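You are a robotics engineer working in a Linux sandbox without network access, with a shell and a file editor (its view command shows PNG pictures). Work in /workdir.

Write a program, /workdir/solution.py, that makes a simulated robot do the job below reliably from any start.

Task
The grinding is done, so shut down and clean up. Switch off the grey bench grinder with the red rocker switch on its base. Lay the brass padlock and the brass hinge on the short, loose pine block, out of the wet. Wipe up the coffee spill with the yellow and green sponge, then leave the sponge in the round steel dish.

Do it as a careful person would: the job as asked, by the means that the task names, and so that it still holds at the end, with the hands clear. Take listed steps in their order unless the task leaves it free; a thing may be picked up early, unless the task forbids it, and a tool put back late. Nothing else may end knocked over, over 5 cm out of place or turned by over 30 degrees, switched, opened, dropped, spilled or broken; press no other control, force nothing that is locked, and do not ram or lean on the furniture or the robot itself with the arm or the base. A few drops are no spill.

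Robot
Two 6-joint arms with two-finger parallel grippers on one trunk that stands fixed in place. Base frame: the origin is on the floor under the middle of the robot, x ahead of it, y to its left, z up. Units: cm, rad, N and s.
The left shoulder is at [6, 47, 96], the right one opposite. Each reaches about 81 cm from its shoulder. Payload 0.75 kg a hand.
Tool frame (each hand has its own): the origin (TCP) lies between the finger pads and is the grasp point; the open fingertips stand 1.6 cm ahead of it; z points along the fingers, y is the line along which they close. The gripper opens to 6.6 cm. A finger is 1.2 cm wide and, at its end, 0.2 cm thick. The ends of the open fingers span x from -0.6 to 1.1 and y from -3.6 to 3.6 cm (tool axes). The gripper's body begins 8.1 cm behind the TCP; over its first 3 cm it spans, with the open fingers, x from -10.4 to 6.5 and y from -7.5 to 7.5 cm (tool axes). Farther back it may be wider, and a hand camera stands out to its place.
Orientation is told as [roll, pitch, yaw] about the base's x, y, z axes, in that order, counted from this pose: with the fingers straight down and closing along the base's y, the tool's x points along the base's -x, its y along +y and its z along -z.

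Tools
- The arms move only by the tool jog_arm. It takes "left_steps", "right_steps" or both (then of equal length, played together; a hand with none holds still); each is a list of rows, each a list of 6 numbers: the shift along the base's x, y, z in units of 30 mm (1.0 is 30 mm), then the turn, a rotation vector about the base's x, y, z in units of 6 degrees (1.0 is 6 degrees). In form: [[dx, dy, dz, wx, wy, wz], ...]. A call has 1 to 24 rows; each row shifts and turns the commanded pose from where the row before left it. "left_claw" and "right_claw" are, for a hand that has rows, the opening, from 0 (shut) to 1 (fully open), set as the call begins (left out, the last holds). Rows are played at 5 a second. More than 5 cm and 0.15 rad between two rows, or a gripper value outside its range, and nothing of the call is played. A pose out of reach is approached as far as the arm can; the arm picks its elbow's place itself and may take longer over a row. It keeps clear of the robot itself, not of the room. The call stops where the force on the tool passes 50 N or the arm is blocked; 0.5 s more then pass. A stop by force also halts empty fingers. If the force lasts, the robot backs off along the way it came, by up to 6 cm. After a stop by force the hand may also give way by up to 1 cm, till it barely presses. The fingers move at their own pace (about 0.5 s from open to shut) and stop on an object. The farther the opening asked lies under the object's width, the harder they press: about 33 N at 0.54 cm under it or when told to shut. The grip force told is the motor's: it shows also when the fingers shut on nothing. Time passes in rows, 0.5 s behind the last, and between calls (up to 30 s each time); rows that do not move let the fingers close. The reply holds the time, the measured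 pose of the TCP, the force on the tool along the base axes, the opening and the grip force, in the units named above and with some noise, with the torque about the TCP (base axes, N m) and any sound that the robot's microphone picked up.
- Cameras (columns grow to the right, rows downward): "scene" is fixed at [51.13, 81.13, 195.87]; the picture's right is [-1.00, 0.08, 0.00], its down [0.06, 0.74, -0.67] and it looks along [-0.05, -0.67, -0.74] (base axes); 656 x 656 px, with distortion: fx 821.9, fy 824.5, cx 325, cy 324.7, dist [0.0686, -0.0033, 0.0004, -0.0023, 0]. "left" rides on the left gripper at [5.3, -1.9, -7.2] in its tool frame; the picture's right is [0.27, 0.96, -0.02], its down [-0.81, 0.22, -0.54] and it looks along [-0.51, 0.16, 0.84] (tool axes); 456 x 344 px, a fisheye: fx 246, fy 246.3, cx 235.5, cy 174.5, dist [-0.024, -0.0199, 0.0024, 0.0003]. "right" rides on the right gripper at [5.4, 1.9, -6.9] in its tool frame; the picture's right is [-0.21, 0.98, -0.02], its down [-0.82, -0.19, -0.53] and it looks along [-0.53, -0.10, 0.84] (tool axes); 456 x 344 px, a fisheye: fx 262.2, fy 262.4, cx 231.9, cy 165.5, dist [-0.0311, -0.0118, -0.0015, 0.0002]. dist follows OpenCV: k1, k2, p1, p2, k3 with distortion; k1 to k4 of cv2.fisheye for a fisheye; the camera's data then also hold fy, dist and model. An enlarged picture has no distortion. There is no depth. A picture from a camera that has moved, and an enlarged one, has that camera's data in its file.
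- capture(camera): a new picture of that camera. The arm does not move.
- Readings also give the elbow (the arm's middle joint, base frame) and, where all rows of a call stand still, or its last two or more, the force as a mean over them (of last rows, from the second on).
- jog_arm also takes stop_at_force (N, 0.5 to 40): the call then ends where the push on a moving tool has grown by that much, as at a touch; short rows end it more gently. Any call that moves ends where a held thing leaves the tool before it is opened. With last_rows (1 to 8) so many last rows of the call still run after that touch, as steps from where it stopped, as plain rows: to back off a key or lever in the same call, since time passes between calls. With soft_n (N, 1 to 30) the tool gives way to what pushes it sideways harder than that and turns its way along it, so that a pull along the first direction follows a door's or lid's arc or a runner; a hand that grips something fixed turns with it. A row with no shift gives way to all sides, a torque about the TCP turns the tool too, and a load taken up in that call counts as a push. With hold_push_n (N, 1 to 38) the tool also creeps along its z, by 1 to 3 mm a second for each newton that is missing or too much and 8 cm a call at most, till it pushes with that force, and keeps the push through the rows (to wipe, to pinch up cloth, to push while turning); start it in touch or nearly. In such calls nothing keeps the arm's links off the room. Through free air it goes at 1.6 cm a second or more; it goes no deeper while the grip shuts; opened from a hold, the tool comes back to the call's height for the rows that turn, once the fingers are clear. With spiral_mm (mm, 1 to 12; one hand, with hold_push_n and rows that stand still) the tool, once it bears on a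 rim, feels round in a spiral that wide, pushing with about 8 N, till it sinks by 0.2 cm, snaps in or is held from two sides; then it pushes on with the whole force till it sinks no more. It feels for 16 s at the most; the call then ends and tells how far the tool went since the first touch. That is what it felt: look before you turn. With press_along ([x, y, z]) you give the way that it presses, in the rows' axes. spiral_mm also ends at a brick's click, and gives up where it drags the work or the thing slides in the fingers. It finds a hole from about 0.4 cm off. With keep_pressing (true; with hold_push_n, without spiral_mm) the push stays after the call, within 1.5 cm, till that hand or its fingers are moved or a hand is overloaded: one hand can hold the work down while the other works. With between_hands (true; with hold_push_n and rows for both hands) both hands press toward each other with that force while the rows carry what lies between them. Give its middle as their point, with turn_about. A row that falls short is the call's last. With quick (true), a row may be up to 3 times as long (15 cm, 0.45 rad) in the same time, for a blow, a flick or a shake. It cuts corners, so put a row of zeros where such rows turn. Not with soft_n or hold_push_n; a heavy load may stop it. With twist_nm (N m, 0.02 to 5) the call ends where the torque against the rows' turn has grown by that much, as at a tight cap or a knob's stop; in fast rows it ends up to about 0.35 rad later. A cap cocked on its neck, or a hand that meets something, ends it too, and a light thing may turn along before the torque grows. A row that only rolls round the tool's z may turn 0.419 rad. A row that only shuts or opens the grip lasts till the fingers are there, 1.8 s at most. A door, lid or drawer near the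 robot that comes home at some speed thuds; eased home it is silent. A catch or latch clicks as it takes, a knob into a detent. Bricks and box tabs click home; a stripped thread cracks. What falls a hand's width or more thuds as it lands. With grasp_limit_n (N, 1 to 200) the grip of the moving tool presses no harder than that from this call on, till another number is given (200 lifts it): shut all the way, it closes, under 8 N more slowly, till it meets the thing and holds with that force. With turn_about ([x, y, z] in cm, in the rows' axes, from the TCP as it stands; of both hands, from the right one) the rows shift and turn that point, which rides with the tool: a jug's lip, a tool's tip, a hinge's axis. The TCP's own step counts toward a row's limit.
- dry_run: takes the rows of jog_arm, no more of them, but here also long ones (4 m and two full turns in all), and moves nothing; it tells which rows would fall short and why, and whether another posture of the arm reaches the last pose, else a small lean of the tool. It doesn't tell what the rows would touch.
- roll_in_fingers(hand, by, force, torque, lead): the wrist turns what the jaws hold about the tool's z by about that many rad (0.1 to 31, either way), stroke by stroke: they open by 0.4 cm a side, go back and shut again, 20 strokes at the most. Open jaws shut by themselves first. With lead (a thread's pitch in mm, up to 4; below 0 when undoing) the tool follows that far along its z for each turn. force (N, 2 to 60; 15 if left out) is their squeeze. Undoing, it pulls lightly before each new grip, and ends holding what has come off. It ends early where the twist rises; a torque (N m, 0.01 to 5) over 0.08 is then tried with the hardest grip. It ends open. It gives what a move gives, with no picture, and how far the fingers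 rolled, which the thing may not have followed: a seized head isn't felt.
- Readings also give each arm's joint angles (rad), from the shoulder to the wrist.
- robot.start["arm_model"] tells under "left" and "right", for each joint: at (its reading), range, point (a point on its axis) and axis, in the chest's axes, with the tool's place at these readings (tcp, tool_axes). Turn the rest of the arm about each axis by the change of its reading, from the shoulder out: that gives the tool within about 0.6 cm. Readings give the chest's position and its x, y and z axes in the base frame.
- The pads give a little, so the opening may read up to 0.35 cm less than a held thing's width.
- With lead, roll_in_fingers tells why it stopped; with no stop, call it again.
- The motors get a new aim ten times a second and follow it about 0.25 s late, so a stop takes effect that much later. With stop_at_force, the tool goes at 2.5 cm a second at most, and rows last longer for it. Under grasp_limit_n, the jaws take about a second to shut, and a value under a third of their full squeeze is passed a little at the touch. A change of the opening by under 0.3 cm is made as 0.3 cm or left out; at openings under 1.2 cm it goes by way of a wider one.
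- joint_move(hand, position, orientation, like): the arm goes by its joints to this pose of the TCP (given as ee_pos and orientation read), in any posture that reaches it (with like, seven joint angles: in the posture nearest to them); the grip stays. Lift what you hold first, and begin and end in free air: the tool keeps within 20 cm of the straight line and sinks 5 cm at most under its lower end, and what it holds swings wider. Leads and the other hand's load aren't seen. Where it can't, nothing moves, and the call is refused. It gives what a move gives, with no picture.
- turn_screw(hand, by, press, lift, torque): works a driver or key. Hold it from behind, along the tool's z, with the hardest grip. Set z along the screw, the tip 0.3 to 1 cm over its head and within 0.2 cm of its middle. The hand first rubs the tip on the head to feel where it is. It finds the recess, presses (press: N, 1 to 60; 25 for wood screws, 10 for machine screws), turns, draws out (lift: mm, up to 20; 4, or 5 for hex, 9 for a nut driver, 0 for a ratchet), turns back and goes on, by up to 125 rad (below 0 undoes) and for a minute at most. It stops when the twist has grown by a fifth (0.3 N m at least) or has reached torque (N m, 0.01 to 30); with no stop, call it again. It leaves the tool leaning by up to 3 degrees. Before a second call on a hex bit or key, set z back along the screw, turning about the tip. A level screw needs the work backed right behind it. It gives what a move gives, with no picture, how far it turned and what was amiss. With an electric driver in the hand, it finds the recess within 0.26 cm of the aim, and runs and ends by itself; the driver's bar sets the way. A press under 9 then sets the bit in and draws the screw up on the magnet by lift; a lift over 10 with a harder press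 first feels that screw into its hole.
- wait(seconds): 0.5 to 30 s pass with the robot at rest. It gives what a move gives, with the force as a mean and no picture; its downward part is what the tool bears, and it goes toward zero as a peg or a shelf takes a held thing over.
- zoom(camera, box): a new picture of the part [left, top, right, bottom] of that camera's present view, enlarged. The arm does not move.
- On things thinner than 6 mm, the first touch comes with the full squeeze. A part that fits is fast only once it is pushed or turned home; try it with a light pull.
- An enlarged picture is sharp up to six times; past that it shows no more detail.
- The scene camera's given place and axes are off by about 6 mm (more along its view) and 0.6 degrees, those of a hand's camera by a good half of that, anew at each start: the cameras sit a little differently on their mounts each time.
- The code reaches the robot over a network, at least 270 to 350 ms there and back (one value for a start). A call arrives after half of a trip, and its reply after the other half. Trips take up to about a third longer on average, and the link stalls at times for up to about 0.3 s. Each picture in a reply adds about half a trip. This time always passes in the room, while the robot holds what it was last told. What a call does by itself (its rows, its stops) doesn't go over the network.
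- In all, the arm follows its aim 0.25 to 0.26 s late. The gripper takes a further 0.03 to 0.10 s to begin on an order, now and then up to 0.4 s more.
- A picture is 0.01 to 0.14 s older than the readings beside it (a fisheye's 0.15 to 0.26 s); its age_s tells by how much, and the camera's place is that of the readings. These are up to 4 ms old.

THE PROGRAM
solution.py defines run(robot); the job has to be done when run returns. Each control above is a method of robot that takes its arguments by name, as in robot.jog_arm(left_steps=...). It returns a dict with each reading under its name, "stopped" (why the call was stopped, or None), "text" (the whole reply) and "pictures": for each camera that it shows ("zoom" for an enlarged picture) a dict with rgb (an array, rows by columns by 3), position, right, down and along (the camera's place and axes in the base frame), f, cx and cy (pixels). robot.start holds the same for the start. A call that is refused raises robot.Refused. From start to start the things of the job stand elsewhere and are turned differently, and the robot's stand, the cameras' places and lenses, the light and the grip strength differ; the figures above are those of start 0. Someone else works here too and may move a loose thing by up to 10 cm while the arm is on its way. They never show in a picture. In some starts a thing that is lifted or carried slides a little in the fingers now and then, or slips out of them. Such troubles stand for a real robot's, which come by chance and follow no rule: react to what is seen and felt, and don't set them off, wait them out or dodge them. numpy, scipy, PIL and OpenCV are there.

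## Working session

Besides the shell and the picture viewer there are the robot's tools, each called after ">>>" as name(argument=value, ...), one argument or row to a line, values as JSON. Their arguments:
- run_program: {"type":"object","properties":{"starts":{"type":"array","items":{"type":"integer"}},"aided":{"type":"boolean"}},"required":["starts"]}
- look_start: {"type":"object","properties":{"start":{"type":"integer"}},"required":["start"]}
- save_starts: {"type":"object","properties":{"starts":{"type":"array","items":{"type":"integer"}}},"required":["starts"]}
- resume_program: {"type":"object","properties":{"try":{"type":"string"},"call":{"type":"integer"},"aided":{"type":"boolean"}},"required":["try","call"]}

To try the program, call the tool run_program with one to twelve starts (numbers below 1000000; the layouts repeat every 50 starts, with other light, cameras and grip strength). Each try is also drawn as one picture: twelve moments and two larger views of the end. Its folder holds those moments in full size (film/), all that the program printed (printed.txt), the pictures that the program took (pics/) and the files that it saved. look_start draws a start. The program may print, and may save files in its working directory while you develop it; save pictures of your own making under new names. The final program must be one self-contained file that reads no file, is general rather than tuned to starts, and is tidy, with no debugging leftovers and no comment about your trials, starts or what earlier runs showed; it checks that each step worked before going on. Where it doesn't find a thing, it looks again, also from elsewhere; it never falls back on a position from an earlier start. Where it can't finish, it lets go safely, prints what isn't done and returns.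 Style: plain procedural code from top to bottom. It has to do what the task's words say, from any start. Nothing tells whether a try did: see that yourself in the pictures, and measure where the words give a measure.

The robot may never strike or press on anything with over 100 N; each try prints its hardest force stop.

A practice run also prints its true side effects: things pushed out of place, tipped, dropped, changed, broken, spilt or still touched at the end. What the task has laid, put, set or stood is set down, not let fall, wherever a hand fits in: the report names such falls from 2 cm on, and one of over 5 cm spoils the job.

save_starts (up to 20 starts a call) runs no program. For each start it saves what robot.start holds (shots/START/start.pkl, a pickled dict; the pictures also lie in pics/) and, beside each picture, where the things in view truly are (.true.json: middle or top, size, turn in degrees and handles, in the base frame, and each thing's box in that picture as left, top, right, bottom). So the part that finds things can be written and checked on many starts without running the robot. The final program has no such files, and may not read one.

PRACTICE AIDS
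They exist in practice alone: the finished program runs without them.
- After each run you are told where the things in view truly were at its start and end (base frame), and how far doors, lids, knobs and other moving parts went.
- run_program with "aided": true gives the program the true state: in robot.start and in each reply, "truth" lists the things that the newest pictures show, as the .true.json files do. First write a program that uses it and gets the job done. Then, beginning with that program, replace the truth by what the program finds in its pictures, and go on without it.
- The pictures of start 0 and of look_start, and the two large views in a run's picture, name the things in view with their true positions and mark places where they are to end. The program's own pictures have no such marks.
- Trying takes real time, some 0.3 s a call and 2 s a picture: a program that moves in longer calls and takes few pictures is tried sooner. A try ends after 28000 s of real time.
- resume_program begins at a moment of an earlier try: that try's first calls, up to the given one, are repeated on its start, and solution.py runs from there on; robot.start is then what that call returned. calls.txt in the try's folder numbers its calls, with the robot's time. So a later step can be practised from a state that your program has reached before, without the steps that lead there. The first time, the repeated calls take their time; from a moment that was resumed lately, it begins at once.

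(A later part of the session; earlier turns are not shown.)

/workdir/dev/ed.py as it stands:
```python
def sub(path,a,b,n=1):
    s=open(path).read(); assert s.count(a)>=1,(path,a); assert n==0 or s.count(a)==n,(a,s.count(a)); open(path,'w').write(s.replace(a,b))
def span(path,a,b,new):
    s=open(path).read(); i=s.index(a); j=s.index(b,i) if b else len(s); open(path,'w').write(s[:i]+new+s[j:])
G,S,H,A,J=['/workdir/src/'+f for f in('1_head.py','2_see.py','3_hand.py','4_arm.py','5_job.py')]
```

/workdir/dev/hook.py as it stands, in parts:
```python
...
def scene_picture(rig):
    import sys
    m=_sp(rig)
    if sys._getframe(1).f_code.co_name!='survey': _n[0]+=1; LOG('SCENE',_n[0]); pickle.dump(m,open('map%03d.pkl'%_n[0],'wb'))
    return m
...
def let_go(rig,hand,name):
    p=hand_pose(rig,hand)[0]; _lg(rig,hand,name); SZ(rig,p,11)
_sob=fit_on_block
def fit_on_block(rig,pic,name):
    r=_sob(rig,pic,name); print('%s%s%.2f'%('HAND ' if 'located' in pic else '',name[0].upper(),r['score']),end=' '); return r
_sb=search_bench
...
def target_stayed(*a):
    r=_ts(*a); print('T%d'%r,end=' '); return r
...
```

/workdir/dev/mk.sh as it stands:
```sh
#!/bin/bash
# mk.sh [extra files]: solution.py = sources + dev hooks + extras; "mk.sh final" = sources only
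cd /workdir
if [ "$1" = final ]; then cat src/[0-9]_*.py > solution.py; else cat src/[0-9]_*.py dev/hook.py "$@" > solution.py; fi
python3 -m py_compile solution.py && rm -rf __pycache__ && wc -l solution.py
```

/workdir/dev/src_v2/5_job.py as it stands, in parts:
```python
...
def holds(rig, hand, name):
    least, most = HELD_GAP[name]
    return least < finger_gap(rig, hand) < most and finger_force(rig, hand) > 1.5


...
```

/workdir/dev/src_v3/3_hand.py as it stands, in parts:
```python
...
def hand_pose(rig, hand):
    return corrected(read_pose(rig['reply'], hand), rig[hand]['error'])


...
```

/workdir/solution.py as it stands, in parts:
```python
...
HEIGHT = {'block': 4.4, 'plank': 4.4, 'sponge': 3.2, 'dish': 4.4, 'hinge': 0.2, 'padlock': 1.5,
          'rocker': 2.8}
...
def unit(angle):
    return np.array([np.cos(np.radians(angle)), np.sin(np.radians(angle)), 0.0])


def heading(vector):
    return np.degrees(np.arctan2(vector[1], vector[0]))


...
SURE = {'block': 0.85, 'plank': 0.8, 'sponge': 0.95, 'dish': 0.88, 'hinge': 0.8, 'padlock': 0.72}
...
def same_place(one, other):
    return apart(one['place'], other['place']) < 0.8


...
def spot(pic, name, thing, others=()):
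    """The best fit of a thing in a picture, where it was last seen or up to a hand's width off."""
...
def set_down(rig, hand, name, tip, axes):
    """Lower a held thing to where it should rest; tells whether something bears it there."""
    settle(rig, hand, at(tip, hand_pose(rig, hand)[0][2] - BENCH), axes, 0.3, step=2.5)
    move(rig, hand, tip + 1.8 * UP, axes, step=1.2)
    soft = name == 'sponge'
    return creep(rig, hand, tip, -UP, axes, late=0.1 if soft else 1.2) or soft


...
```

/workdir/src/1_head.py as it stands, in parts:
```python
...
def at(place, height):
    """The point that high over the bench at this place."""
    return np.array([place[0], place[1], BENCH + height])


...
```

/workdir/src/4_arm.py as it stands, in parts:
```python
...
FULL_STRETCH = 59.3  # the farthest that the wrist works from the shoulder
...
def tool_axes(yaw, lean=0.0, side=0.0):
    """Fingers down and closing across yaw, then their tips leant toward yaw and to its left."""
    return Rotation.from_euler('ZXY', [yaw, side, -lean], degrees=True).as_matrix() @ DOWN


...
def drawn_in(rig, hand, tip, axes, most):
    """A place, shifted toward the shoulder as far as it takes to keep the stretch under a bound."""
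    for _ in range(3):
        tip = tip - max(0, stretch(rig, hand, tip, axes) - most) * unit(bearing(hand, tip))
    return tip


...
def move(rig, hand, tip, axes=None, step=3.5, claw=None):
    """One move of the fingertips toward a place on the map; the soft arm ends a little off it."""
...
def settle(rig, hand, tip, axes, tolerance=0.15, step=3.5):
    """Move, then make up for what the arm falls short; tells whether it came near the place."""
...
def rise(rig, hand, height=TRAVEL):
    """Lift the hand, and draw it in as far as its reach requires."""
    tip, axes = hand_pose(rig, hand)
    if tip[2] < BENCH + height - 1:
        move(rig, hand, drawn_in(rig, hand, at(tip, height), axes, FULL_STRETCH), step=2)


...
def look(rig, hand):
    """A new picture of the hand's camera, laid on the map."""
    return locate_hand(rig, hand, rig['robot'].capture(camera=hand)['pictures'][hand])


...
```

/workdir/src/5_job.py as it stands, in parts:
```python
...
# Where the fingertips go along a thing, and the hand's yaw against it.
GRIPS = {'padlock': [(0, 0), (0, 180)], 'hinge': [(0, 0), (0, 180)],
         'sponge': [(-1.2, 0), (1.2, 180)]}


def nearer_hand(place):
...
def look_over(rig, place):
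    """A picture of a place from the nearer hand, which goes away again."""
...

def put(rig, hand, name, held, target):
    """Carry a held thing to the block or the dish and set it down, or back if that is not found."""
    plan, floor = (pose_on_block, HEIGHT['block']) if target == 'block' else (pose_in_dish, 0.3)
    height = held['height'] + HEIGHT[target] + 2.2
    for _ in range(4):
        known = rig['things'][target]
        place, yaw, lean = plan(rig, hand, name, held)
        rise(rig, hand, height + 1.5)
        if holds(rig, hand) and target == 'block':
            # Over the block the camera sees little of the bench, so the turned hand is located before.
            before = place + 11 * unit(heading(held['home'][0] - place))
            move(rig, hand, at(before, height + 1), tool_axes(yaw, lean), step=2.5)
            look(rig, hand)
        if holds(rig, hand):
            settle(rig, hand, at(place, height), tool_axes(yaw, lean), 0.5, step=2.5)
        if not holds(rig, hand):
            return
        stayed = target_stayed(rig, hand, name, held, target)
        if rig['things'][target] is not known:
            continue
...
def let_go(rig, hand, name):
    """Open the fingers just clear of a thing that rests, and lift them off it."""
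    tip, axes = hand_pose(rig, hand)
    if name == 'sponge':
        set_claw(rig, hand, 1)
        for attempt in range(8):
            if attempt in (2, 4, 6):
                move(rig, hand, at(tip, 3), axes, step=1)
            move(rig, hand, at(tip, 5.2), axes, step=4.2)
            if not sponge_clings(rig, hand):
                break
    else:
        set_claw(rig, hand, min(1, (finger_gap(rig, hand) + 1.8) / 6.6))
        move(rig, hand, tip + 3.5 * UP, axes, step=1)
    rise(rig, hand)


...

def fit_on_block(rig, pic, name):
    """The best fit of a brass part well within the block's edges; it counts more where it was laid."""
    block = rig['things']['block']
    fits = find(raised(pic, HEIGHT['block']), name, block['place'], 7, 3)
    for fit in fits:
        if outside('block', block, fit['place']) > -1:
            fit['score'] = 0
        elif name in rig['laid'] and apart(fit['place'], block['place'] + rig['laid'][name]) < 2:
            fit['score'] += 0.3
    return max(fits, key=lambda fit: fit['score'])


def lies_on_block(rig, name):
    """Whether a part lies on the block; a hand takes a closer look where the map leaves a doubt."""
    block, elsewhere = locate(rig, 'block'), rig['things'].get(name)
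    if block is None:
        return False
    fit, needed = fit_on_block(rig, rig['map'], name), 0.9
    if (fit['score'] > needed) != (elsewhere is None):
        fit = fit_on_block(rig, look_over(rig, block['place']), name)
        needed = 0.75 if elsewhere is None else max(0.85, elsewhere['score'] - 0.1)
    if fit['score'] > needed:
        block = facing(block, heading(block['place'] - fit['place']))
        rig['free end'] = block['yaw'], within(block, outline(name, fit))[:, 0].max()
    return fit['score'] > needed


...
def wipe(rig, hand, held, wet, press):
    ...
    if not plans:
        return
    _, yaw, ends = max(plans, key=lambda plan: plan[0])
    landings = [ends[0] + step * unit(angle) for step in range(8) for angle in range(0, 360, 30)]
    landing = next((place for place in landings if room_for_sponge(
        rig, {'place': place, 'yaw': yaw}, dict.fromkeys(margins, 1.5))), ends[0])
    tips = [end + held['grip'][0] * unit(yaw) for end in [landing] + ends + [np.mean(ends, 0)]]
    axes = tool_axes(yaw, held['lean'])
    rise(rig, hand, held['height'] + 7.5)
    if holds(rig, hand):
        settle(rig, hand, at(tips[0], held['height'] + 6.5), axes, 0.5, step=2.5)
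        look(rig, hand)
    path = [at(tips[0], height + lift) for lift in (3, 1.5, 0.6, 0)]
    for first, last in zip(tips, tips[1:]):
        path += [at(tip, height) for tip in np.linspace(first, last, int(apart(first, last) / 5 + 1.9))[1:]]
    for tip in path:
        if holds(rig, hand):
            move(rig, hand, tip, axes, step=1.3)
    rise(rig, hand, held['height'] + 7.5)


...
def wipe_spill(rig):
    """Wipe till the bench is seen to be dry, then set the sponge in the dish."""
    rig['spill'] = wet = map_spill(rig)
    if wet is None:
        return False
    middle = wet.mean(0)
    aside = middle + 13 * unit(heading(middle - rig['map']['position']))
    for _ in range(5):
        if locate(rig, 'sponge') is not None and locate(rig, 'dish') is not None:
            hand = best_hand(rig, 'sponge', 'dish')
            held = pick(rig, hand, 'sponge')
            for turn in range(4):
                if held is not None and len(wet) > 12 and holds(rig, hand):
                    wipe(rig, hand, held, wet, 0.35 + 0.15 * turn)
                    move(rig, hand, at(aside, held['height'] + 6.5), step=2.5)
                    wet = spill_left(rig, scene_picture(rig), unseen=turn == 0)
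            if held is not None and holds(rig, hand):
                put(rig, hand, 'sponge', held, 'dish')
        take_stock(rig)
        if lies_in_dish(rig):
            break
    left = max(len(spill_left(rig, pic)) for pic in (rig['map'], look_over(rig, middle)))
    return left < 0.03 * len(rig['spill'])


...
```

View /workdir/dev/m1.png

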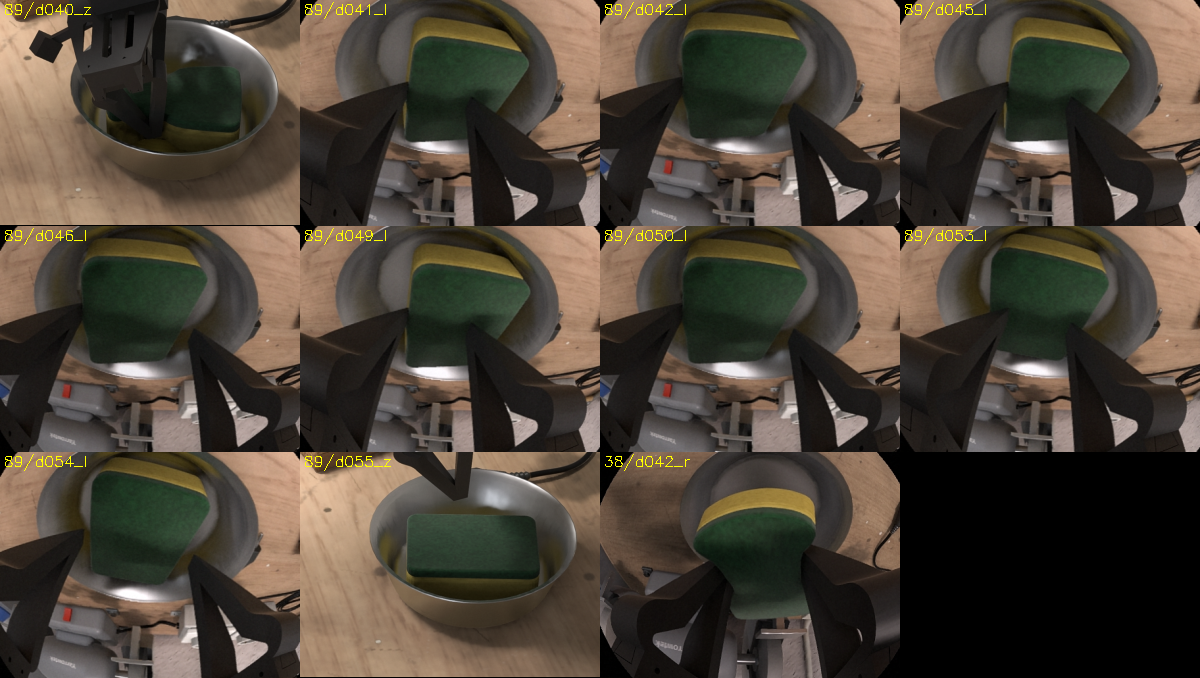

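```bash
cd /workdir && cp -r src dev/src_v4 && python3 - <<'EOF'
exec(open('dev/ed.py').read())
sub(J,"""        for attempt in range(8):
            if attempt in (2, 4, 6):
                move(rig, hand, at(tip, 3), axes, step=1)
""","""        for attempt in range(13):
            if attempt and attempt % 2 == 0:  # a dip frees a fingertip that has hooked its edge
                move(rig, hand, at(tip, 3.1 - 0.1 * attempt), axes, step=1)
""")
sub(J,"""GRIPS = {'padlock'""","""GRIPS = {'padlock'""")
sub(J,"""         'sponge': [(-1.2, 0), (1.2, 180)]}
""","""         'sponge': [(-1.2, 0), (1.2, 180)]}
SPONGE_LIFT = 10.0  # takes the held sponge clear of the block and of what lies on it
""")
sub(J,"""    rise(rig, hand, held['height'] + 7.5)
    if holds(rig, hand):
        settle(rig, hand, at(tips[0], held['height'] + 6.5), axes, 0.5, step=2.5)
        look(rig, hand)
    path = [at(tips[0], height + lift) for lift in (3, 1.5, 0.6, 0)]
""","""    if carry_sponge(rig, hand, held, tips[0], axes):
        settle(rig, hand, at(tips[0], held['height'] + 6.5), axes, 0.5, step=2.5)
        look(rig, hand)
    path = [at(tips[0], height + lift) for lift in (3, 1.5, 0.6, 0)]
""")
sub(J,"""            move(rig, hand, tip, axes, step=1.3)
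    rise(rig, hand, held['height'] + 7.5)
""","""            move(rig, hand, tip, axes, step=1.3)
""")
sub(J,"""                    move(rig, hand, at(aside, held['height'] + 6.5), step=2.5)
""","""                    carry_sponge(rig, hand, held, aside, hand_pose(rig, hand)[1])
""")
sub(J,"""        rise(rig, hand, height + 1.5)
        if holds(rig, hand) and target == 'block':
""","""        rise(rig, hand, height + 1.5)
        if name == 'sponge':
            carry_sponge(rig, hand, held, place, tool_axes(yaw, lean))
        elif holds(rig, hand):
""")
sub(J,"""def put(rig, hand, name, held, target):""",'''def carry_sponge(rig, hand, held, place, axes):
    """Take the held sponge high over a place; tells whether it is still held."""
    rise(rig, hand, held['height'] + SPONGE_LIFT)
    if holds(rig, hand):
        goal = drawn_in(rig, hand, at(place, held['height'] + SPONGE_LIFT), axes, FULL_STRETCH)
        move(rig, hand, goal, axes, step=2.5)
    return holds(rig, hand)


def put(rig, hand, name, held, target):''')
sub(J,'''def fit_on_block(rig, pic, name):
    """The best fit of a brass part well within the block's edges; it counts more where it was laid."""''','''def fit_on_block(rig, pic, name, inset):
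    """The best fit of a brass part this far within the block's edges; it counts more where it was laid."""''')
sub(J,"fit['place']) > -1:","fit['place']) > -inset:")
sub(J,"""    fit, needed = fit_on_block(rig, rig['map'], name), 0.9
    if (fit['score'] > needed) != (elsewhere is None):
        fit = fit_on_block(rig, look_over(rig, block['place']), name)
""","""    fit, needed = fit_on_block(rig, rig['map'], name, 1), 0.9
    signs = [fit['score'] > needed, elsewhere is None, name in rig['laid']]
    if any(signs) and not all(signs):
        fit = fit_on_block(rig, look_over(rig, block['place']), name, -0.5)
""")
EOF
grep -n "rig\['laid'\]" src/5_job.py; sed -n '/^def put/,/^def set_down/p' src/5_job.py
```

```text
394:            rig['laid'][name] = place - known['place']
398:            del rig['laid'][name]
575:        elif name in rig['laid'] and apart(fit['place'], block['place'] + rig['laid'][name]) < 2:
586:    signs = [fit['score'] > needed, elsewhere is None, name in rig['laid']]
def put(rig, hand, name, held, target):
    """Carry a held thing to the block or the dish and set it down, or back if that is not found."""
    plan, floor = (pose_on_block, HEIGHT['block']) if target == 'block' else (pose_in_dish, 0.3)
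    height = held['height'] + HEIGHT[target] + 2.2
    for _ in range(4):
        known = rig['things'][target]
        place, yaw, lean = plan(rig, hand, name, held)
        rise(rig, hand, height + 1.5)
        if name == 'sponge':
            carry_sponge(rig, hand, held, place, tool_axes(yaw, lean))
        elif holds(rig, hand):
            # Over the block the camera sees little of the bench, so the turned hand is located before.
            before = place + 11 * unit(heading(held['home'][0] - place))
            move(rig, hand, at(before, height + 1), tool_axes(yaw, lean), step=2.5)
            look(rig, hand)
        if holds(rig, hand):
            settle(rig, hand, at(place, height), tool_axes(yaw, lean), 0.5, step=2.5)
        if not holds(rig, hand):
            return
        stayed = target_stayed(rig, hand, name, held, target)
        if rig['things'][target] is not known:
            continue
        # A place that the arm hides is trusted once a clear view has shown the thing there again.
        if stayed or any(same_place(known, hidden) for hidden in rig['hidden'][name]):
            rig['laid'][name] = place - known['place']
            borne = set_down(rig, hand, name, at(place, held['height'] + floor), tool_axes(yaw, lean))
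            if borne or not holds(rig, hand):
                return let_go(rig, hand, name)
            del rig['laid'][name]
        rig['hidden'][name].append(known)
        rise(rig, hand, height + 1)
        move(rig, hand, at(held['home'][0], height), held['home'][1], step=2.5)
        rig['things'][target] = spot(scene_picture(rig), target, known)
        if rig['things'][target]['score'] < SURE[target]:
            break
    set_down(rig, hand, name, *held['home'])
    let_go(rig, hand, name)


def set_down(rig, hand, name, tip, axes):
```

```bash
cd /workdir && python3 - <<'EOF'
exec(open('dev/ed.py').read())
sub(J,"SPONGE_LIFT = 10.0  # takes the held sponge clear of the block and of what lies on it\n","LIFT = {'padlock': 8, 'hinge': 8, 'sponge': 10}  # takes it over the block and what lies on that\n")
span(J,"def carry_sponge(","def set_down(",'''def carry(rig, hand, name, held, place, axes):
    """Lift a held thing and take it over a place; tells whether it is still held."""
    height = held['height'] + LIFT[name]
    rise(rig, hand, height)
    if holds(rig, hand):
        move(rig, hand, drawn_in(rig, hand, at(place, height), axes, FULL_STRETCH), axes, step=2.5)
    return holds(rig, hand)


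def put(rig, hand, name, held, target):
    """Carry a held thing to the block or the dish and set it down, or back if that is not found."""
    plan, floor = (pose_on_block, HEIGHT['block']) if target == 'block' else (pose_in_dish, 0.3)
    for _ in range(4):
        known = rig['things'][target]
        place, yaw, lean = plan(rig, hand, name, held)
        axes = tool_axes(yaw, lean)
        # Over the goal the camera sees little of the bench, so the turned hand is located before it.
        if carry(rig, hand, name, held, place + 11 * unit(heading(held['home'][0] - place)), axes):
            look(rig, hand)
            settle(rig, hand, at(place, held['height'] + HEIGHT[target] + 2.2), axes, 0.5, step=2.5)
        if not holds(rig, hand):
            return
        stayed = target_stayed(rig, hand, name, held, target)
        if rig['things'][target] is not known:
            continue
        # A place that the arm hides is trusted once a clear view has shown the thing there again.
        if stayed or any(same_place(known, hidden) for hidden in rig['hidden'][name]):
            rig['laid'][name] = place - known['place']
            if set_down(rig, hand, name, at(place, held['height'] + floor), axes) or not holds(rig, hand):
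                return let_go(rig, hand, name)
            del rig['laid'][name]
        rig['hidden'][name].append(known)
        if not carry(rig, hand, name, held, *held['home']):
            return
        rig['things'][target] = spot(scene_picture(rig), target, known)
        if rig['things'][target]['score'] < SURE[target]:
            break
    set_down(rig, hand, name, *held['home'])
    let_go(rig, hand, name)


''')
sub(J,"carry_sponge(rig, hand, held, ","carry(rig, hand, 'sponge', held, ",2)
sub('dev/hook.py',"def fit_on_block(rig,pic,name):\n    r=_sob(rig,pic,name)","def fit_on_block(rig,pic,name,*a):\n    r=_sob(rig,pic,name,*a)")
EOF
dev/mk.sh; python3 -m pyflakes solution.py 2>&1 | head; awk 'length>110' src/*.py | wc -l; awk 'length>100' src/*.py | wc -l
```

```text
1580 solution.py
python3.13: No module named pyflakes
0
39
```

>>> run_program(
  starts=[34,84,102,104,106,115,118,121,125,128],
)

```text
start 34: the program ran to its end; ended at 495 s after 242 calls; force stops 0; side effects: butt hinge on the floor; butt hinge was dropped, not set down; sponge was laid on the spill, not wiped over it; picture: runs/042_start34/film.png
truly, at the start (base frame, cm): bench grinder switch middle [80.9, -27.4, 89.8], turned to 7.0 degrees (shut -7.0, open 7.0); padlock middle [33.9, 24.0, 87.8], turned 76.0 degrees; pine block middle [37.7, 3.7, 89.2], turned 66.0 degrees; hinge middle [31.5, 34.5, 87.3], turned -39.0 degrees; sponge middle [46.7, -31.7, 88.6]; steel parts dish middle [65.2, -25.1, 89.2], turned 0.0 degrees; bench charger plug middle [56.2, 2.9, 87.7], turned -101.0 degrees; sanding block middle [57.0, 9.6, 88.5], turned -3.0 degrees; thick screw middle [57.4, 30.0, 87.3], turned 22.0 degrees; bench battery charger middle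 [63.9, 21.0, 89.5], turned -83.0 degrees; steel plate middle [43.1, 44.8, 87.4], turned -149.0 degrees; thick screw middle [58.2, 35.3, 87.3], turned -43.0 degrees; driver chuck middle [65.2, 33.1, 106.0], turned to 0.0 degrees (shut 0.0, open 360.0)
truly, at the end (base frame, cm): bench grinder switch middle [80.9, -27.4, 89.8], turned to -7.0 degrees (shut -7.0, open 7.0); padlock middle [36.6, -1.0, 92.2], turned 66.0 degrees; pine block middle [37.5, 3.3, 89.2], turned 65.0 degrees; sponge middle [46.7, -31.7, 88.6]; steel parts dish middle [65.1, -24.9, 89.2], turned 1.0 degrees
truly, parts that move: bench grinder switch turns from -7 (shut) to 7 (open) degrees: 7 at the start, -7 to 7 on the way, -7 at the end; driver chuck turns from 0 (shut) to 360 (open) degrees: 0 at the start, 0 to 0 on the way, 0 at the end; bench grinder wheels turns from 0 (shut) to 180 (open) degrees: 554531 at the start, 554531 to 1.19083e+06 on the way, 1.19083e+06 at the end; right started screw slides from 0 (shut) to 22 (open) mm: 0 at the start, 0 to 0 on the way, 0 at the end; driver trigger slides from 0 (shut) to 7 (open) mm: -0 at the start, -0 to -0 on the way, -0 at the end; middle workbench drawer slides from 0 (shut) to 515 (open) mm: 0 at the start, 0 to 0 on the way, 0 at the end; driver pack gauge button slides from 0 (shut) to 2 (open) mm: -0 at the start, -0 to -0 on the way, -0 at the end; middle started screw slides from 0 (shut) to 22 (open) mm: 0 at the start, 0 to 0 on the way, 0 at the end
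dish1 P0.00 l:pad LEFT(rise 0.0 25N) P0.00 l:pad T1 P1.39 H0.60 l:hin LEFT(rise 0.0 24N) H0.61 HAND H0.39 SEARCH H0.61 HAND H0.42 SEARCH H0.61 HAND H0.40 SEARCH H0.62 HAND H0.40 SEARCH H0.61 HAND H0.40 Not done: lay the hinge on the block, wipe up the spill, leave the sponge in the dish

start 84: the program ran to its end; ended at 408 s after 232 calls; force stops 0; side effects: none; picture: runs/042_start84/film.png
truly, at the start (base frame, cm): bench grinder switch middle [80.9, -27.4, 89.8], turned to 7.0 degrees (shut -7.0, open 7.0); padlock middle [33.9, 24.0, 87.8], turned 76.0 degrees; pine block middle [37.7, 3.7, 89.2], turned 66.0 degrees; hinge middle [31.5, 34.5, 87.3], turned -39.0 degrees; sponge middle [46.7, -31.7, 88.6]; steel parts dish middle [65.2, -25.1, 89.2], turned 0.0 degrees; bench charger plug middle [55.7, 2.7, 87.7], turned -100.0 degrees; sanding block middle [57.0, 9.6, 88.5], turned -3.0 degrees; thick screw middle [57.4, 30.0, 87.3], turned 22.0 degrees; bench battery charger middle [63.9, 21.0, 89.5], turned -83.0 degrees; steel plate middle [43.1, 44.8, 87.4], turned -149.0 degrees; thick screw middle [58.2, 35.3, 87.3], turned -43.0 degrees; driver chuck middle [65.2, 33.1, 106.0], turned to 0.0 degrees (shut 0.0, open 360.0)
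truly, at the end (base frame, cm): bench grinder switch middle [80.9, -27.4, 89.8], turned to -7.0 degrees (shut -7.0, open 7.0); padlock middle [35.2, 0.0, 92.2], turned 65.0 degrees; pine block middle [37.8, 3.8, 89.2], turned 66.0 degrees; hinge middle [39.1, 5.9, 91.7], turned -115.0 degrees; sponge middle [64.7, -24.9, 89.0]; steel parts dish middle [64.7, -24.6, 89.2], turned 4.0 degrees
truly, parts that move: bench grinder switch turns from -7 (shut) to 7 (open) degrees: 7 at the start, -7 to 7 on the way, -7 at the end; driver chuck turns from 0 (shut) to 360 (open) degrees: 0 at the start, 0 to 0 on the way, 0 at the end; bench grinder wheels turns from 0 (shut) to 180 (open) degrees: 560191 at the start, 560191 to 1.40113e+06 on the way, 1.40113e+06 at the end; right started screw slides from 0 (shut) to 22 (open) mm: 0 at the start, 0 to 0 on the way, 0 at the end; driver trigger slides from 0 (shut) to 7 (open) mm: -0 at the start, -0 to -0 on the way, -0 at the end; middle workbench drawer slides from 0 (shut) to 515 (open) mm: 0 at the start, 0 to 0 on the way, 0 at the end; middle started screw slides from 0 (shut) to 22 (open) mm: 0 at the start, 0 to 0 on the way, 0 at the end
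dish1 P0.00 l:pad T1 P1.54 H0.54 l:hin T1 H1.44 |2.3/2 3.7/3 r:spo wet0 T1 g0.30 g0.00 wet0 wet0 P1.53 H1.44 All done.

start 102: the program ran to its end; ended at 458 s after 265 calls; force stops 0; side effects: none; picture: runs/042_start102/film.png
truly, at the start (base frame, cm): bench grinder switch middle [81.8, -27.3, 88.8], turned to 7.0 degrees (shut -7.0, open 7.0); padlock middle [45.3, 25.8, 86.8], turned -171.0 degrees; pine block middle [43.2, 12.1, 88.3], turned -86.0 degrees; hinge middle [33.8, 30.8, 86.4], turned -76.0 degrees; sponge middle [43.6, -39.8, 87.7]; steel parts dish middle [64.0, -22.7, 88.3], turned -30.0 degrees; sanding block middle [57.3, 7.6, 87.6], turned 4.0 degrees; driver chuck middle [60.1, 31.0, 105.1], turned to 0.0 degrees (shut 0.0, open 360.0); thick screw middle [46.9, 34.6, 86.4], turned -23.0 degrees; bench battery charger middle [60.2, 19.3, 88.6], turned -78.0 degrees; bench charger plug middle [61.0, -1.2, 86.8], turned -86.0 degrees; thick screw middle [56.0, 29.7, 86.4], turned 64.0 degrees
truly, at the end (base frame, cm): bench grinder switch middle [81.8, -27.3, 88.9], turned to -7.0 degrees (shut -7.0, open 7.0); padlock middle [44.3, 7.6, 91.2], turned -87.0 degrees; pine block middle [43.2, 12.1, 88.3], turned -86.0 degrees; hinge middle [43.3, 14.2, 90.8], turned -87.0 degrees; sponge middle [63.8, -22.7, 88.1]; steel parts dish middle [63.6, -22.3, 88.3], turned -29.0 degrees; steel plate middle [35.6, 46.7, 86.5], turned -58.0 degrees
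truly, parts that move: bench grinder switch turns from -7 (shut) to 7 (open) degrees: 7 at the start, -7 to 7 on the way, -7 at the end; driver chuck turns from 0 (shut) to 360 (open) degrees: 0 at the start, 0 to 0 on the way, 0 at the end; bench grinder wheels turns from 0 (shut) to 180 (open) degrees: 592096 at the start, 592096 to 1.39942e+06 on the way, 1.39942e+06 at the end; driver trigger slides from 0 (shut) to 7 (open) mm: -0 at the start, -0 to -0 on the way, -0 at the end; right started screw slides from 0 (shut) to 22 (open) mm: 0 at the start, 0 to 0 on the way, 0 at the end; middle started screw slides from 0 (shut) to 22 (open) mm: 0 at the start, 0 to 0 on the way, 0 at the end; left started screw slides from 0 (shut) to 22 (open) mm: 0 at the start, 0 to 0 on the way, 0 at the end; kitchen scale tare button slides from 0 (shut) to 2 (open) mm: -0 at the start, -0 to -0 on the way, -0 at the end
dish1 P0.22 HAND P0.28 SEARCH l:pad T1 P1.28 H0.52 l:hin T1 H1.38 |2.5/2 4.1/-3 LEFT(grip_sponge 3.8 7N) r:spo wet0 T1 g0.32 g0.22 g0.00 wet0 wet0 P1.18 H1.38 All done.

start 104: the program ran to its end; ended at 409 s after 244 calls; force stops 0; side effects: none; picture: runs/042_start104/film.png
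truly, at the start (base frame, cm): bench grinder switch middle [84.5, -35.6, 88.8], turned to 7.0 degrees (shut -7.0, open 7.0); padlock middle [41.8, 12.1, 86.8], turned 87.0 degrees; pine block middle [49.3, -0.7, 88.2], turned -95.0 degrees; hinge middle [47.1, 27.8, 86.4], turned -164.0 degrees; sponge middle [49.5, -35.8, 87.7]; steel parts dish middle [70.7, -27.2, 88.3], turned -152.0 degrees; thick screw middle [58.2, 24.9, 86.4], turned 47.0 degrees; sanding block middle [65.5, 2.7, 87.5], turned -3.0 degrees
truly, at the end (base frame, cm): bench grinder switch middle [84.5, -35.6, 88.9], turned to -7.0 degrees (shut -7.0, open 7.0); padlock middle [48.2, -4.8, 91.2], turned 55.0 degrees; pine block middle [49.3, -0.7, 88.2], turned -95.0 degrees; hinge middle [49.6, 1.4, 90.8], turned -95.0 degrees; sponge middle [70.9, -26.9, 88.1]; steel parts dish middle [70.7, -27.0, 88.3], turned -148.0 degrees
truly, parts that move: bench grinder switch turns from -7 (shut) to 7 (open) degrees: 7 at the start, -7 to 7 on the way, -7 at the end; bench grinder wheels turns from 0 (shut) to 180 (open) degrees: 553673 at the start, 553673 to 1.28771e+06 on the way, 1.28771e+06 at the end; driver chuck turns from 0 (shut) to 360 (open) degrees: 0 at the start, 0 to 0 on the way, 0 at the end; driver pack gauge button slides from 0 (shut) to 2 (open) mm: -0 at the start, -0 to -0 on the way, -0 at the end; right started screw slides from 0 (shut) to 22 (open) mm: 0 at the start, 0 to 0 on the way, 0 at the end; driver trigger slides from 0 (shut) to 7 (open) mm: -0 at the start, -0 to -0 on the way, -0 at the end; middle started screw slides from 0 (shut) to 22 (open) mm: 0 at the start, 0 to 0 on the way, 0 at the end; left started screw slides from 0 (shut) to 22 (open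) mm: 0 at the start, 0 to 0 on the way, 0 at the end
dish1 P0.27 l:pad T1 P1.41 H0.43 l:hin FAIL H0.43 l:hin T1 H1.38 |2.5/-0 4.5/-1 r:spo wet0 T1 g0.00 wet0 wet0 P1.42 H1.39 All done.

start 106: the program ran to its end; ended at 414 s after 247 calls; force stops 0; side effects: none; picture: runs/042_start106/film.png
truly, at the start (base frame, cm): bench grinder switch middle [84.5, -34.8, 89.1], turned to 7.0 degrees (shut -7.0, open 7.0); padlock middle [46.7, 9.6, 87.1], turned -61.0 degrees; pine block middle [34.1, -6.8, 88.5], turned 105.0 degrees; hinge middle [34.4, 14.1, 86.7], turned -63.0 degrees; sponge middle [45.3, -51.5, 88.0]; steel parts dish middle [70.8, -33.7, 88.6], turned 117.0 degrees; sanding block middle [53.4, -2.3, 87.8], turned 52.0 degrees; thick screw middle [51.1, 19.5, 86.7], turned 69.0 degrees; steel plate middle [36.6, 30.7, 86.7], turned -45.0 degrees; bench charger plug middle [57.5, -9.0, 87.0], turned -89.0 degrees; driver chuck middle [57.0, 25.9, 105.3], turned to 0.0 degrees (shut 0.0, open 360.0); thick screw middle [52.7, 24.6, 86.7], turned -22.0 degrees; bench battery charger middle [61.6, 11.2, 88.8], turned -76.0 degrees; thick screw middle [52.7, 30.6, 86.7], turned -91.0 degrees; driver trigger middle [63.8, 26.4, 100.9], slid to -0.0 (shut 0.0, open 0.7); driver pack gauge button middle [61.7, 24.9, 89.5], slid to -0.0 (shut 0.0, open 0.2)
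truly, at the end (base frame, cm): bench grinder switch middle [84.5, -34.8, 89.1], turned to -7.0 degrees (shut -7.0, open 7.0); padlock middle [35.4, -11.3, 91.5], turned -163.0 degrees; pine block middle [34.3, -6.8, 88.5], turned 106.0 degrees; hinge middle [33.7, -4.3, 91.1], turned -74.0 degrees; sponge middle [70.7, -33.1, 88.4]; steel parts dish middle [70.7, -32.8, 88.6], turned 120.0 degrees; steel plate middle [36.6, 30.7, 86.7], turned -45.0 degrees; thick screw middle [51.1, 19.5, 86.7], turned 69.0 degrees; driver chuck middle [57.0, 25.9, 105.3], turned to 0.0 degrees (shut 0.0, open 360.0)
truly, parts that move: bench grinder switch turns from -7 (shut) to 7 (open) degrees: 7 at the start, -7 to 7 on the way, -7 at the end; driver chuck turns from 0 (shut) to 360 (open) degrees: 0 at the start, 0 to 0 on the way, 0 at the end; driver trigger slides from 0 (shut) to 7 (open) mm: -0 at the start, -0 to -0 on the way, -0 at the end; driver pack gauge button slides from 0 (shut) to 2 (open) mm: -0 at the start, -0 to -0 on the way, -0 at the end; bench grinder wheels turns from 0 (shut) to 180 (open) degrees: 581462 at the start, 581462 to 1.28702e+06 on the way, 1.28702e+06 at the end; right started screw slides from 0 (shut) to 22 (open) mm: 0 at the start, 0 to 0 on the way, 0 at the end
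dish1 P0.52 l:pad T1 P1.42 H0.66 l:hin T1 H1.32 |2.2/0 4.4/0 r:spo wet0 T1 g0.26 g0.26 g0.00 wet0 wet0 P1.41 H1.32 All done.

start 115: the program ran to its end; ended at 385 s after 221 calls; force stops 0; side effects: none; picture: runs/042_start115/film.png
truly, at the start (base frame, cm): bench grinder switch middle [80.2, -28.1, 89.7], turned to 7.0 degrees (shut -7.0, open 7.0); padlock middle [49.8, 25.1, 87.7], turned -32.0 degrees; pine block middle [39.0, 9.1, 89.1], turned 61.0 degrees; hinge middle [41.4, 39.8, 87.3], turned 64.0 degrees; sponge middle [57.1, -28.7, 88.6]; steel parts dish middle [64.4, -11.8, 89.2], turned -10.0 degrees; sanding block middle [57.6, 9.0, 88.4], turned 16.0 degrees; bench charger plug middle [60.9, 4.0, 87.6], turned -97.0 degrees; thick screw middle [59.1, 29.5, 87.2], turned -5.0 degrees; thick screw middle [56.8, 34.5, 87.2], turned 11.0 degrees; bench battery charger middle [67.3, 21.6, 89.4], turned -88.0 degrees; thick screw middle [54.6, 40.7, 87.2], turned -66.0 degrees; measuring jug middle [69.6, -70.9, 98.2], turned -111.0 degrees; driver chuck middle [70.0, 30.7, 105.9], turned to 0.0 degrees (shut 0.0, open 360.0)
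truly, at the end (base frame, cm): bench grinder switch middle [80.2, -28.1, 89.7], turned to -7.0 degrees (shut -7.0, open 7.0); padlock middle [37.6, 4.8, 92.1], turned -120.0 degrees; pine block middle [39.0, 9.1, 89.1], turned 61.0 degrees; hinge middle [41.1, 13.1, 91.7], turned 63.0 degrees; sponge middle [64.6, -12.0, 89.0]; steel parts dish middle [64.4, -11.8, 89.2], turned -10.0 degrees
truly, parts that move: bench grinder switch turns from -7 (shut) to 7 (open) degrees: 7 at the start, -7 to 7 on the way, -7 at the end; driver chuck turns from 0 (shut) to 360 (open) degrees: 0 at the start, 0 to 0 on the way, 0 at the end; bench grinder wheels turns from 0 (shut) to 180 (open) degrees: 663619 at the start, 663619 to 1.24659e+06 on the way, 1.24659e+06 at the end; driver trigger slides from 0 (shut) to 7 (open) mm: -0 at the start, -0 to -0 on the way, -0 at the end; right started screw slides from 0 (shut) to 22 (open) mm: 0 at the start, 0 to 0 on the way, 0 at the end; middle started screw slides from 0 (shut) to 22 (open) mm: 0 at the start, 0 to 0 on the way, 0 at the end; left started screw slides from 0 (shut) to 22 (open) mm: 0 at the start, 0 to 0 on the way, 0 at the end; driver pack gauge button slides from 0 (shut) to 2 (open) mm: -0 at the start, -0 to -0 on the way, -0 at the end
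P0.00 l:pad T1 P1.32 H0.00 l:hin T1 H1.36 |2.2/-3 4.0/-1 LEFT(grip_sponge 3.9 7N) r:spo wet0 T1 g0.00 wet0 wet0 P1.31 H1.36 All done.

start 118: the program ran to its end; ended at 586 s after 320 calls; force stops 0; side effects: none; picture: runs/042_start118/film.png
truly, at the start (base frame, cm): bench grinder switch middle [80.9, -20.3, 89.5], turned to 7.0 degrees (shut -7.0, open 7.0); padlock middle [35.7, 23.9, 87.5], turned -32.0 degrees; pine block middle [38.5, 8.9, 88.9], turned 155.0 degrees; hinge middle [31.2, 41.5, 87.0], turned 12.0 degrees; sponge middle [35.4, -18.4, 88.3]; steel parts dish middle [63.8, -15.4, 88.9], turned 179.0 degrees; sanding block middle [59.0, 16.2, 88.2], turned 0.0 degrees; thick screw middle [49.4, 38.0, 87.0], turned -21.0 degrees; bench charger plug middle [62.0, 5.2, 87.4], turned -79.0 degrees; bench battery charger middle [62.7, 27.7, 89.2], turned -82.0 degrees; thick screw middle [56.0, 44.9, 87.0], turned 23.0 degrees; driver chuck middle [67.8, 38.9, 105.7], turned to 0.0 degrees (shut 0.0, open 360.0)
truly, at the end (base frame, cm): bench grinder switch middle [80.9, -20.3, 89.5], turned to -7.0 degrees (shut -7.0, open 7.0); padlock middle [42.3, 6.3, 91.9], turned 154.0 degrees; pine block middle [38.5, 8.9, 88.9], turned 155.0 degrees; hinge middle [34.2, 11.3, 91.4], turned 154.0 degrees; sponge middle [63.6, -15.5, 88.7]; steel parts dish middle [63.4, -15.3, 88.9], turned -178.0 degrees
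truly, parts that move: bench grinder switch turns from -7 (shut) to 7 (open) degrees: 7 at the start, -7 to 7 on the way, -7 at the end; driver chuck turns from 0 (shut) to 360 (open) degrees: 0 at the start, 0 to 0 on the way, 0 at the end; bench grinder wheels turns from 0 (shut) to 180 (open) degrees: 646297 at the start, 646297 to 1.39325e+06 on the way, 1.39325e+06 at the end; driver trigger slides from 0 (shut) to 7 (open) mm: -0 at the start, -0 to -0 on the way, -0 at the end; right started screw slides from 0 (shut) to 22 (open) mm: 0 at the start, 0 to 0 on the way, 0 at the end; middle started screw slides from 0 (shut) to 22 (open) mm: 0 at the start, 0 to 0 on the way, 0 at the end; left started screw slides from 0 (shut) to 22 (open) mm: 0 at the start, 0 to 0 on the way, 0 at the end; driver pack gauge button slides from 0 (shut) to 2 (open) mm: -0 at the start, -0 to -0 on the way, -0 at the end
dish1 P0.51 l:pad LEFT(rise 0.0 25N) P0.49 l:pad LEFT(rise 0.0 23N) P0.51 SEARCH l:pad T1 P1.36 H0.62 HAND H0.44 SEARCH l:hin T1 H1.51 |2.4/0 4.1/-1 LEFT(grip_sponge 3.6 8N) r:spo wet0 T1 g0.00 wet0 wet0 P1.38 H1.51 All done.

start 121: the program ran to its end; ended at 405 s after 238 calls; force stops 0; side effects: none; picture: runs/042_start121/film.png
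truly, at the start (base frame, cm): bench grinder switch middle [81.3, -31.4, 88.4], turned to 7.0 degrees (shut -7.0, open 7.0); padlock middle [41.9, 20.6, 86.3], turned -162.0 degrees; pine block middle [40.7, 0.2, 87.8], turned -77.0 degrees; hinge middle [33.4, 12.0, 85.9], turned -110.0 degrees; sponge middle [56.2, -31.8, 87.2]; steel parts dish middle [64.0, -15.2, 87.8], turned 170.0 degrees; thick screw middle [51.0, 26.2, 85.9], turned 41.0 degrees; sanding block middle [57.9, 4.2, 87.1], turned 2.0 degrees; bench battery charger middle [61.1, 15.8, 88.1], turned -80.0 degrees; thick screw middle [57.0, 26.1, 85.9], turned 41.0 degrees; driver chuck middle [60.6, 29.9, 104.6], turned to 0.0 degrees (shut 0.0, open 360.0); bench charger plug middle [60.5, -3.7, 86.3], turned -88.0 degrees; thick screw middle [51.3, 37.3, 85.9], turned -35.0 degrees; driver trigger middle [67.4, 28.9, 100.2], slid to -0.0 (shut 0.0, open 0.7); steel plate middle [34.1, 46.1, 86.0], turned -58.0 degrees; cordless driver middle [69.6, 28.6, 98.5], turned 82.0 degrees
truly, at the end (base frame, cm): bench grinder switch middle [81.3, -31.4, 88.4], turned to -7.0 degrees (shut -7.0, open 7.0); padlock middle [42.4, -4.2, 90.7], turned -92.0 degrees; pine block middle [40.7, 0.2, 87.8], turned -77.0 degrees; hinge middle [40.5, 2.0, 90.3], turned -77.0 degrees; sponge middle [64.1, -15.0, 87.6]; steel parts dish middle [64.0, -15.2, 87.8], turned 170.0 degrees; steel plate middle [34.1, 46.1, 86.0], turned -58.0 degrees
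truly, parts that move: bench grinder switch turns from -7 (shut) to 7 (open) degrees: 7 at the start, -7 to 7 on the way, -7 at the end; driver chuck turns from 0 (shut) to 360 (open) degrees: 0 at the start, 0 to 0 on the way, 0 at the end; driver trigger slides from 0 (shut) to 7 (open) mm: -0 at the start, -0 to -0 on the way, -0 at the end; bench grinder wheels turns from 0 (shut) to 180 (open) degrees: 698434 at the start, 698434 to 1.27777e+06 on the way, 1.27777e+06 at the end; right started screw slides from 0 (shut) to 22 (open) mm: 0 at the start, 0 to 0 on the way, 0 at the end; driver pack gauge button slides from 0 (shut) to 2 (open) mm: -0 at the start, -0 to -0 on the way, -0 at the end
P0.00 l:pad T1 P1.40 H0.56 l:hin LEFT(rise 0.0 24N) H0.56 l:hin T1 H1.52 |2.1/1 4.2/-0 LEFT(grip_sponge 3.7 7N) r:spo wet0 T1 g0.00 wet0 wet0 P1.33 H1.51 All done.

start 125: the program ran to its end; ended at 417 s after 245 calls; force stops 0; side effects: none; picture: runs/042_start125/film.png
truly, at the start (base frame, cm): bench grinder switch middle [86.8, -33.3, 89.5], turned to 7.0 degrees (shut -7.0, open 7.0); padlock middle [44.7, 21.6, 87.5], turned -45.0 degrees; pine block middle [47.0, -7.1, 88.9], turned 26.0 degrees; hinge middle [36.3, 7.0, 87.1], turned -92.0 degrees; sponge middle [52.7, -41.4, 88.3]; steel parts dish middle [69.9, -28.5, 88.9], turned 89.0 degrees; thick screw middle [56.0, 20.5, 87.0], turned 61.0 degrees; sanding block middle [61.2, 0.7, 88.2], turned 6.0 degrees; driver chuck middle [58.2, 26.6, 105.7], turned to 0.0 degrees (shut 0.0, open 360.0); thick screw middle [54.1, 26.1, 87.0], turned -14.0 degrees; bench charger plug middle [65.2, -7.4, 87.4], turned -84.0 degrees; bench battery charger middle [63.7, 12.6, 89.2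], turned -76.0 degrees; thick screw middle [50.8, 31.4, 87.0], turned -113.0 degrees; steel plate middle [36.9, 39.5, 87.1], turned -130.0 degrees; driver trigger middle [64.0, 30.2, 101.3], slid to -0.0 (shut 0.0, open 0.7)
truly, at the end (base frame, cm): bench grinder switch middle [86.8, -33.3, 89.5], turned to -7.0 degrees (shut -7.0, open 7.0); padlock middle [51.2, -5.6, 91.9], turned -155.0 degrees; pine block middle [47.0, -7.1, 88.9], turned 26.0 degrees; hinge middle [42.9, -9.3, 91.5], turned -154.0 degrees; sponge middle [69.6, -27.8, 88.7]; steel parts dish middle [69.6, -27.9, 88.9], turned 94.0 degrees; steel plate middle [36.9, 39.5, 87.1], turned -130.0 degrees
truly, parts that move: bench grinder switch turns from -7 (shut) to 7 (open) degrees: 7 at the start, -7 to 7 on the way, -7 at the end; driver chuck turns from 0 (shut) to 360 (open) degrees: 0 at the start, 0 to 0 on the way, 0 at the end; driver trigger slides from 0 (shut) to 7 (open) mm: -0 at the start, -0 to -0 on the way, -0 at the end; bench grinder wheels turns from 0 (shut) to 180 (open) degrees: 568254 at the start, 568254 to 1.35796e+06 on the way, 1.35796e+06 at the end; right started screw slides from 0 (shut) to 22 (open) mm: 0 at the start, 0 to 0 on the way, 0 at the end; driver pack gauge button slides from 0 (shut) to 2 (open) mm: -0 at the start, -0 to -0 on the way, -0 at the end
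dish1 P0.25 l:pad T1 P1.39 H0.49 l:hin T1 H1.34 |1.9/0 3.6/-3 r:spo wet0 T1 g0.70 g0.25 g0.01 wet0 wet0 P1.41 H1.35 All done.

start 128: the program ran to its end; ended at 416 s after 235 calls; force stops 0; side effects: none; picture: runs/042_start128/film.png
truly, at the start (base frame, cm): bench grinder switch middle [81.8, 25.9, 89.7], turned to 7.0 degrees (shut -7.0, open 7.0); padlock middle [45.3, 75.7, 87.7], turned 128.0 degrees; pine block middle [32.2, 56.5, 89.1], turned -175.0 degrees; hinge middle [28.4, 65.7, 87.3], turned -82.0 degrees; sponge middle [43.2, 11.0, 88.6]; steel parts dish middle [58.4, 33.1, 89.2], turned -179.0 degrees; bench charger plug middle [56.3, 52.2, 87.6], turned -81.0 degrees; sanding block middle [56.5, 60.1, 88.4], turned 5.0 degrees; measuring jug middle [74.9, -20.6, 98.2], turned -46.0 degrees; bench battery charger middle [59.2, 72.0, 89.4], turned -77.0 degrees
truly, at the end (base frame, cm): bench grinder switch middle [81.8, 25.9, 89.8], turned to -7.0 degrees (shut -7.0, open 7.0); padlock middle [36.6, 56.0, 92.1], turned -175.0 degrees; pine block middle [32.2, 56.5, 89.1], turned -175.0 degrees; hinge middle [29.3, 56.3, 91.7], turned 5.0 degrees; sponge middle [58.1, 32.8, 89.0]; steel parts dish middle [58.0, 32.8, 89.2], turned 178.0 degrees
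truly, parts that move: bench grinder switch turns from -7 (shut) to 7 (open) degrees: 7 at the start, -7 to 7 on the way, -7 at the end; bench grinder wheels turns from 0 (shut) to 180 (open) degrees: 562078 at the start, 562078 to 1.42238e+06 on the way, 1.42238e+06 at the end; right workbench drawer slides from 0 (shut) to 515 (open) mm: 0 at the start, 0 to 0 on the way, 0 at the end; driver chuck turns from 0 (shut) to 360 (open) degrees: 0 at the start, 0 to 0 on the way, 0 at the end; driver pack gauge button slides from 0 (shut) to 2 (open) mm: -0 at the start, -0 to -0 on the way, -0 at the end; middle workbench drawer slides from 0 (shut) to 515 (open) mm: 0 at the start, 0 to 0 on the way, 0 at the end; driver trigger slides from 0 (shut) to 7 (open) mm: -0 at the start, -0 to -0 on the way, -0 at the end
dish1 P0.42 l:pad T1 P1.45 H0.57 l:hin T1 H1.45 |2.4/0 4.1/3 LEFT(grip_sponge 3.6 8N) l:spo wet0 T1 g0.00 wet0 wet0 P1.44 H1.46 All done.
```

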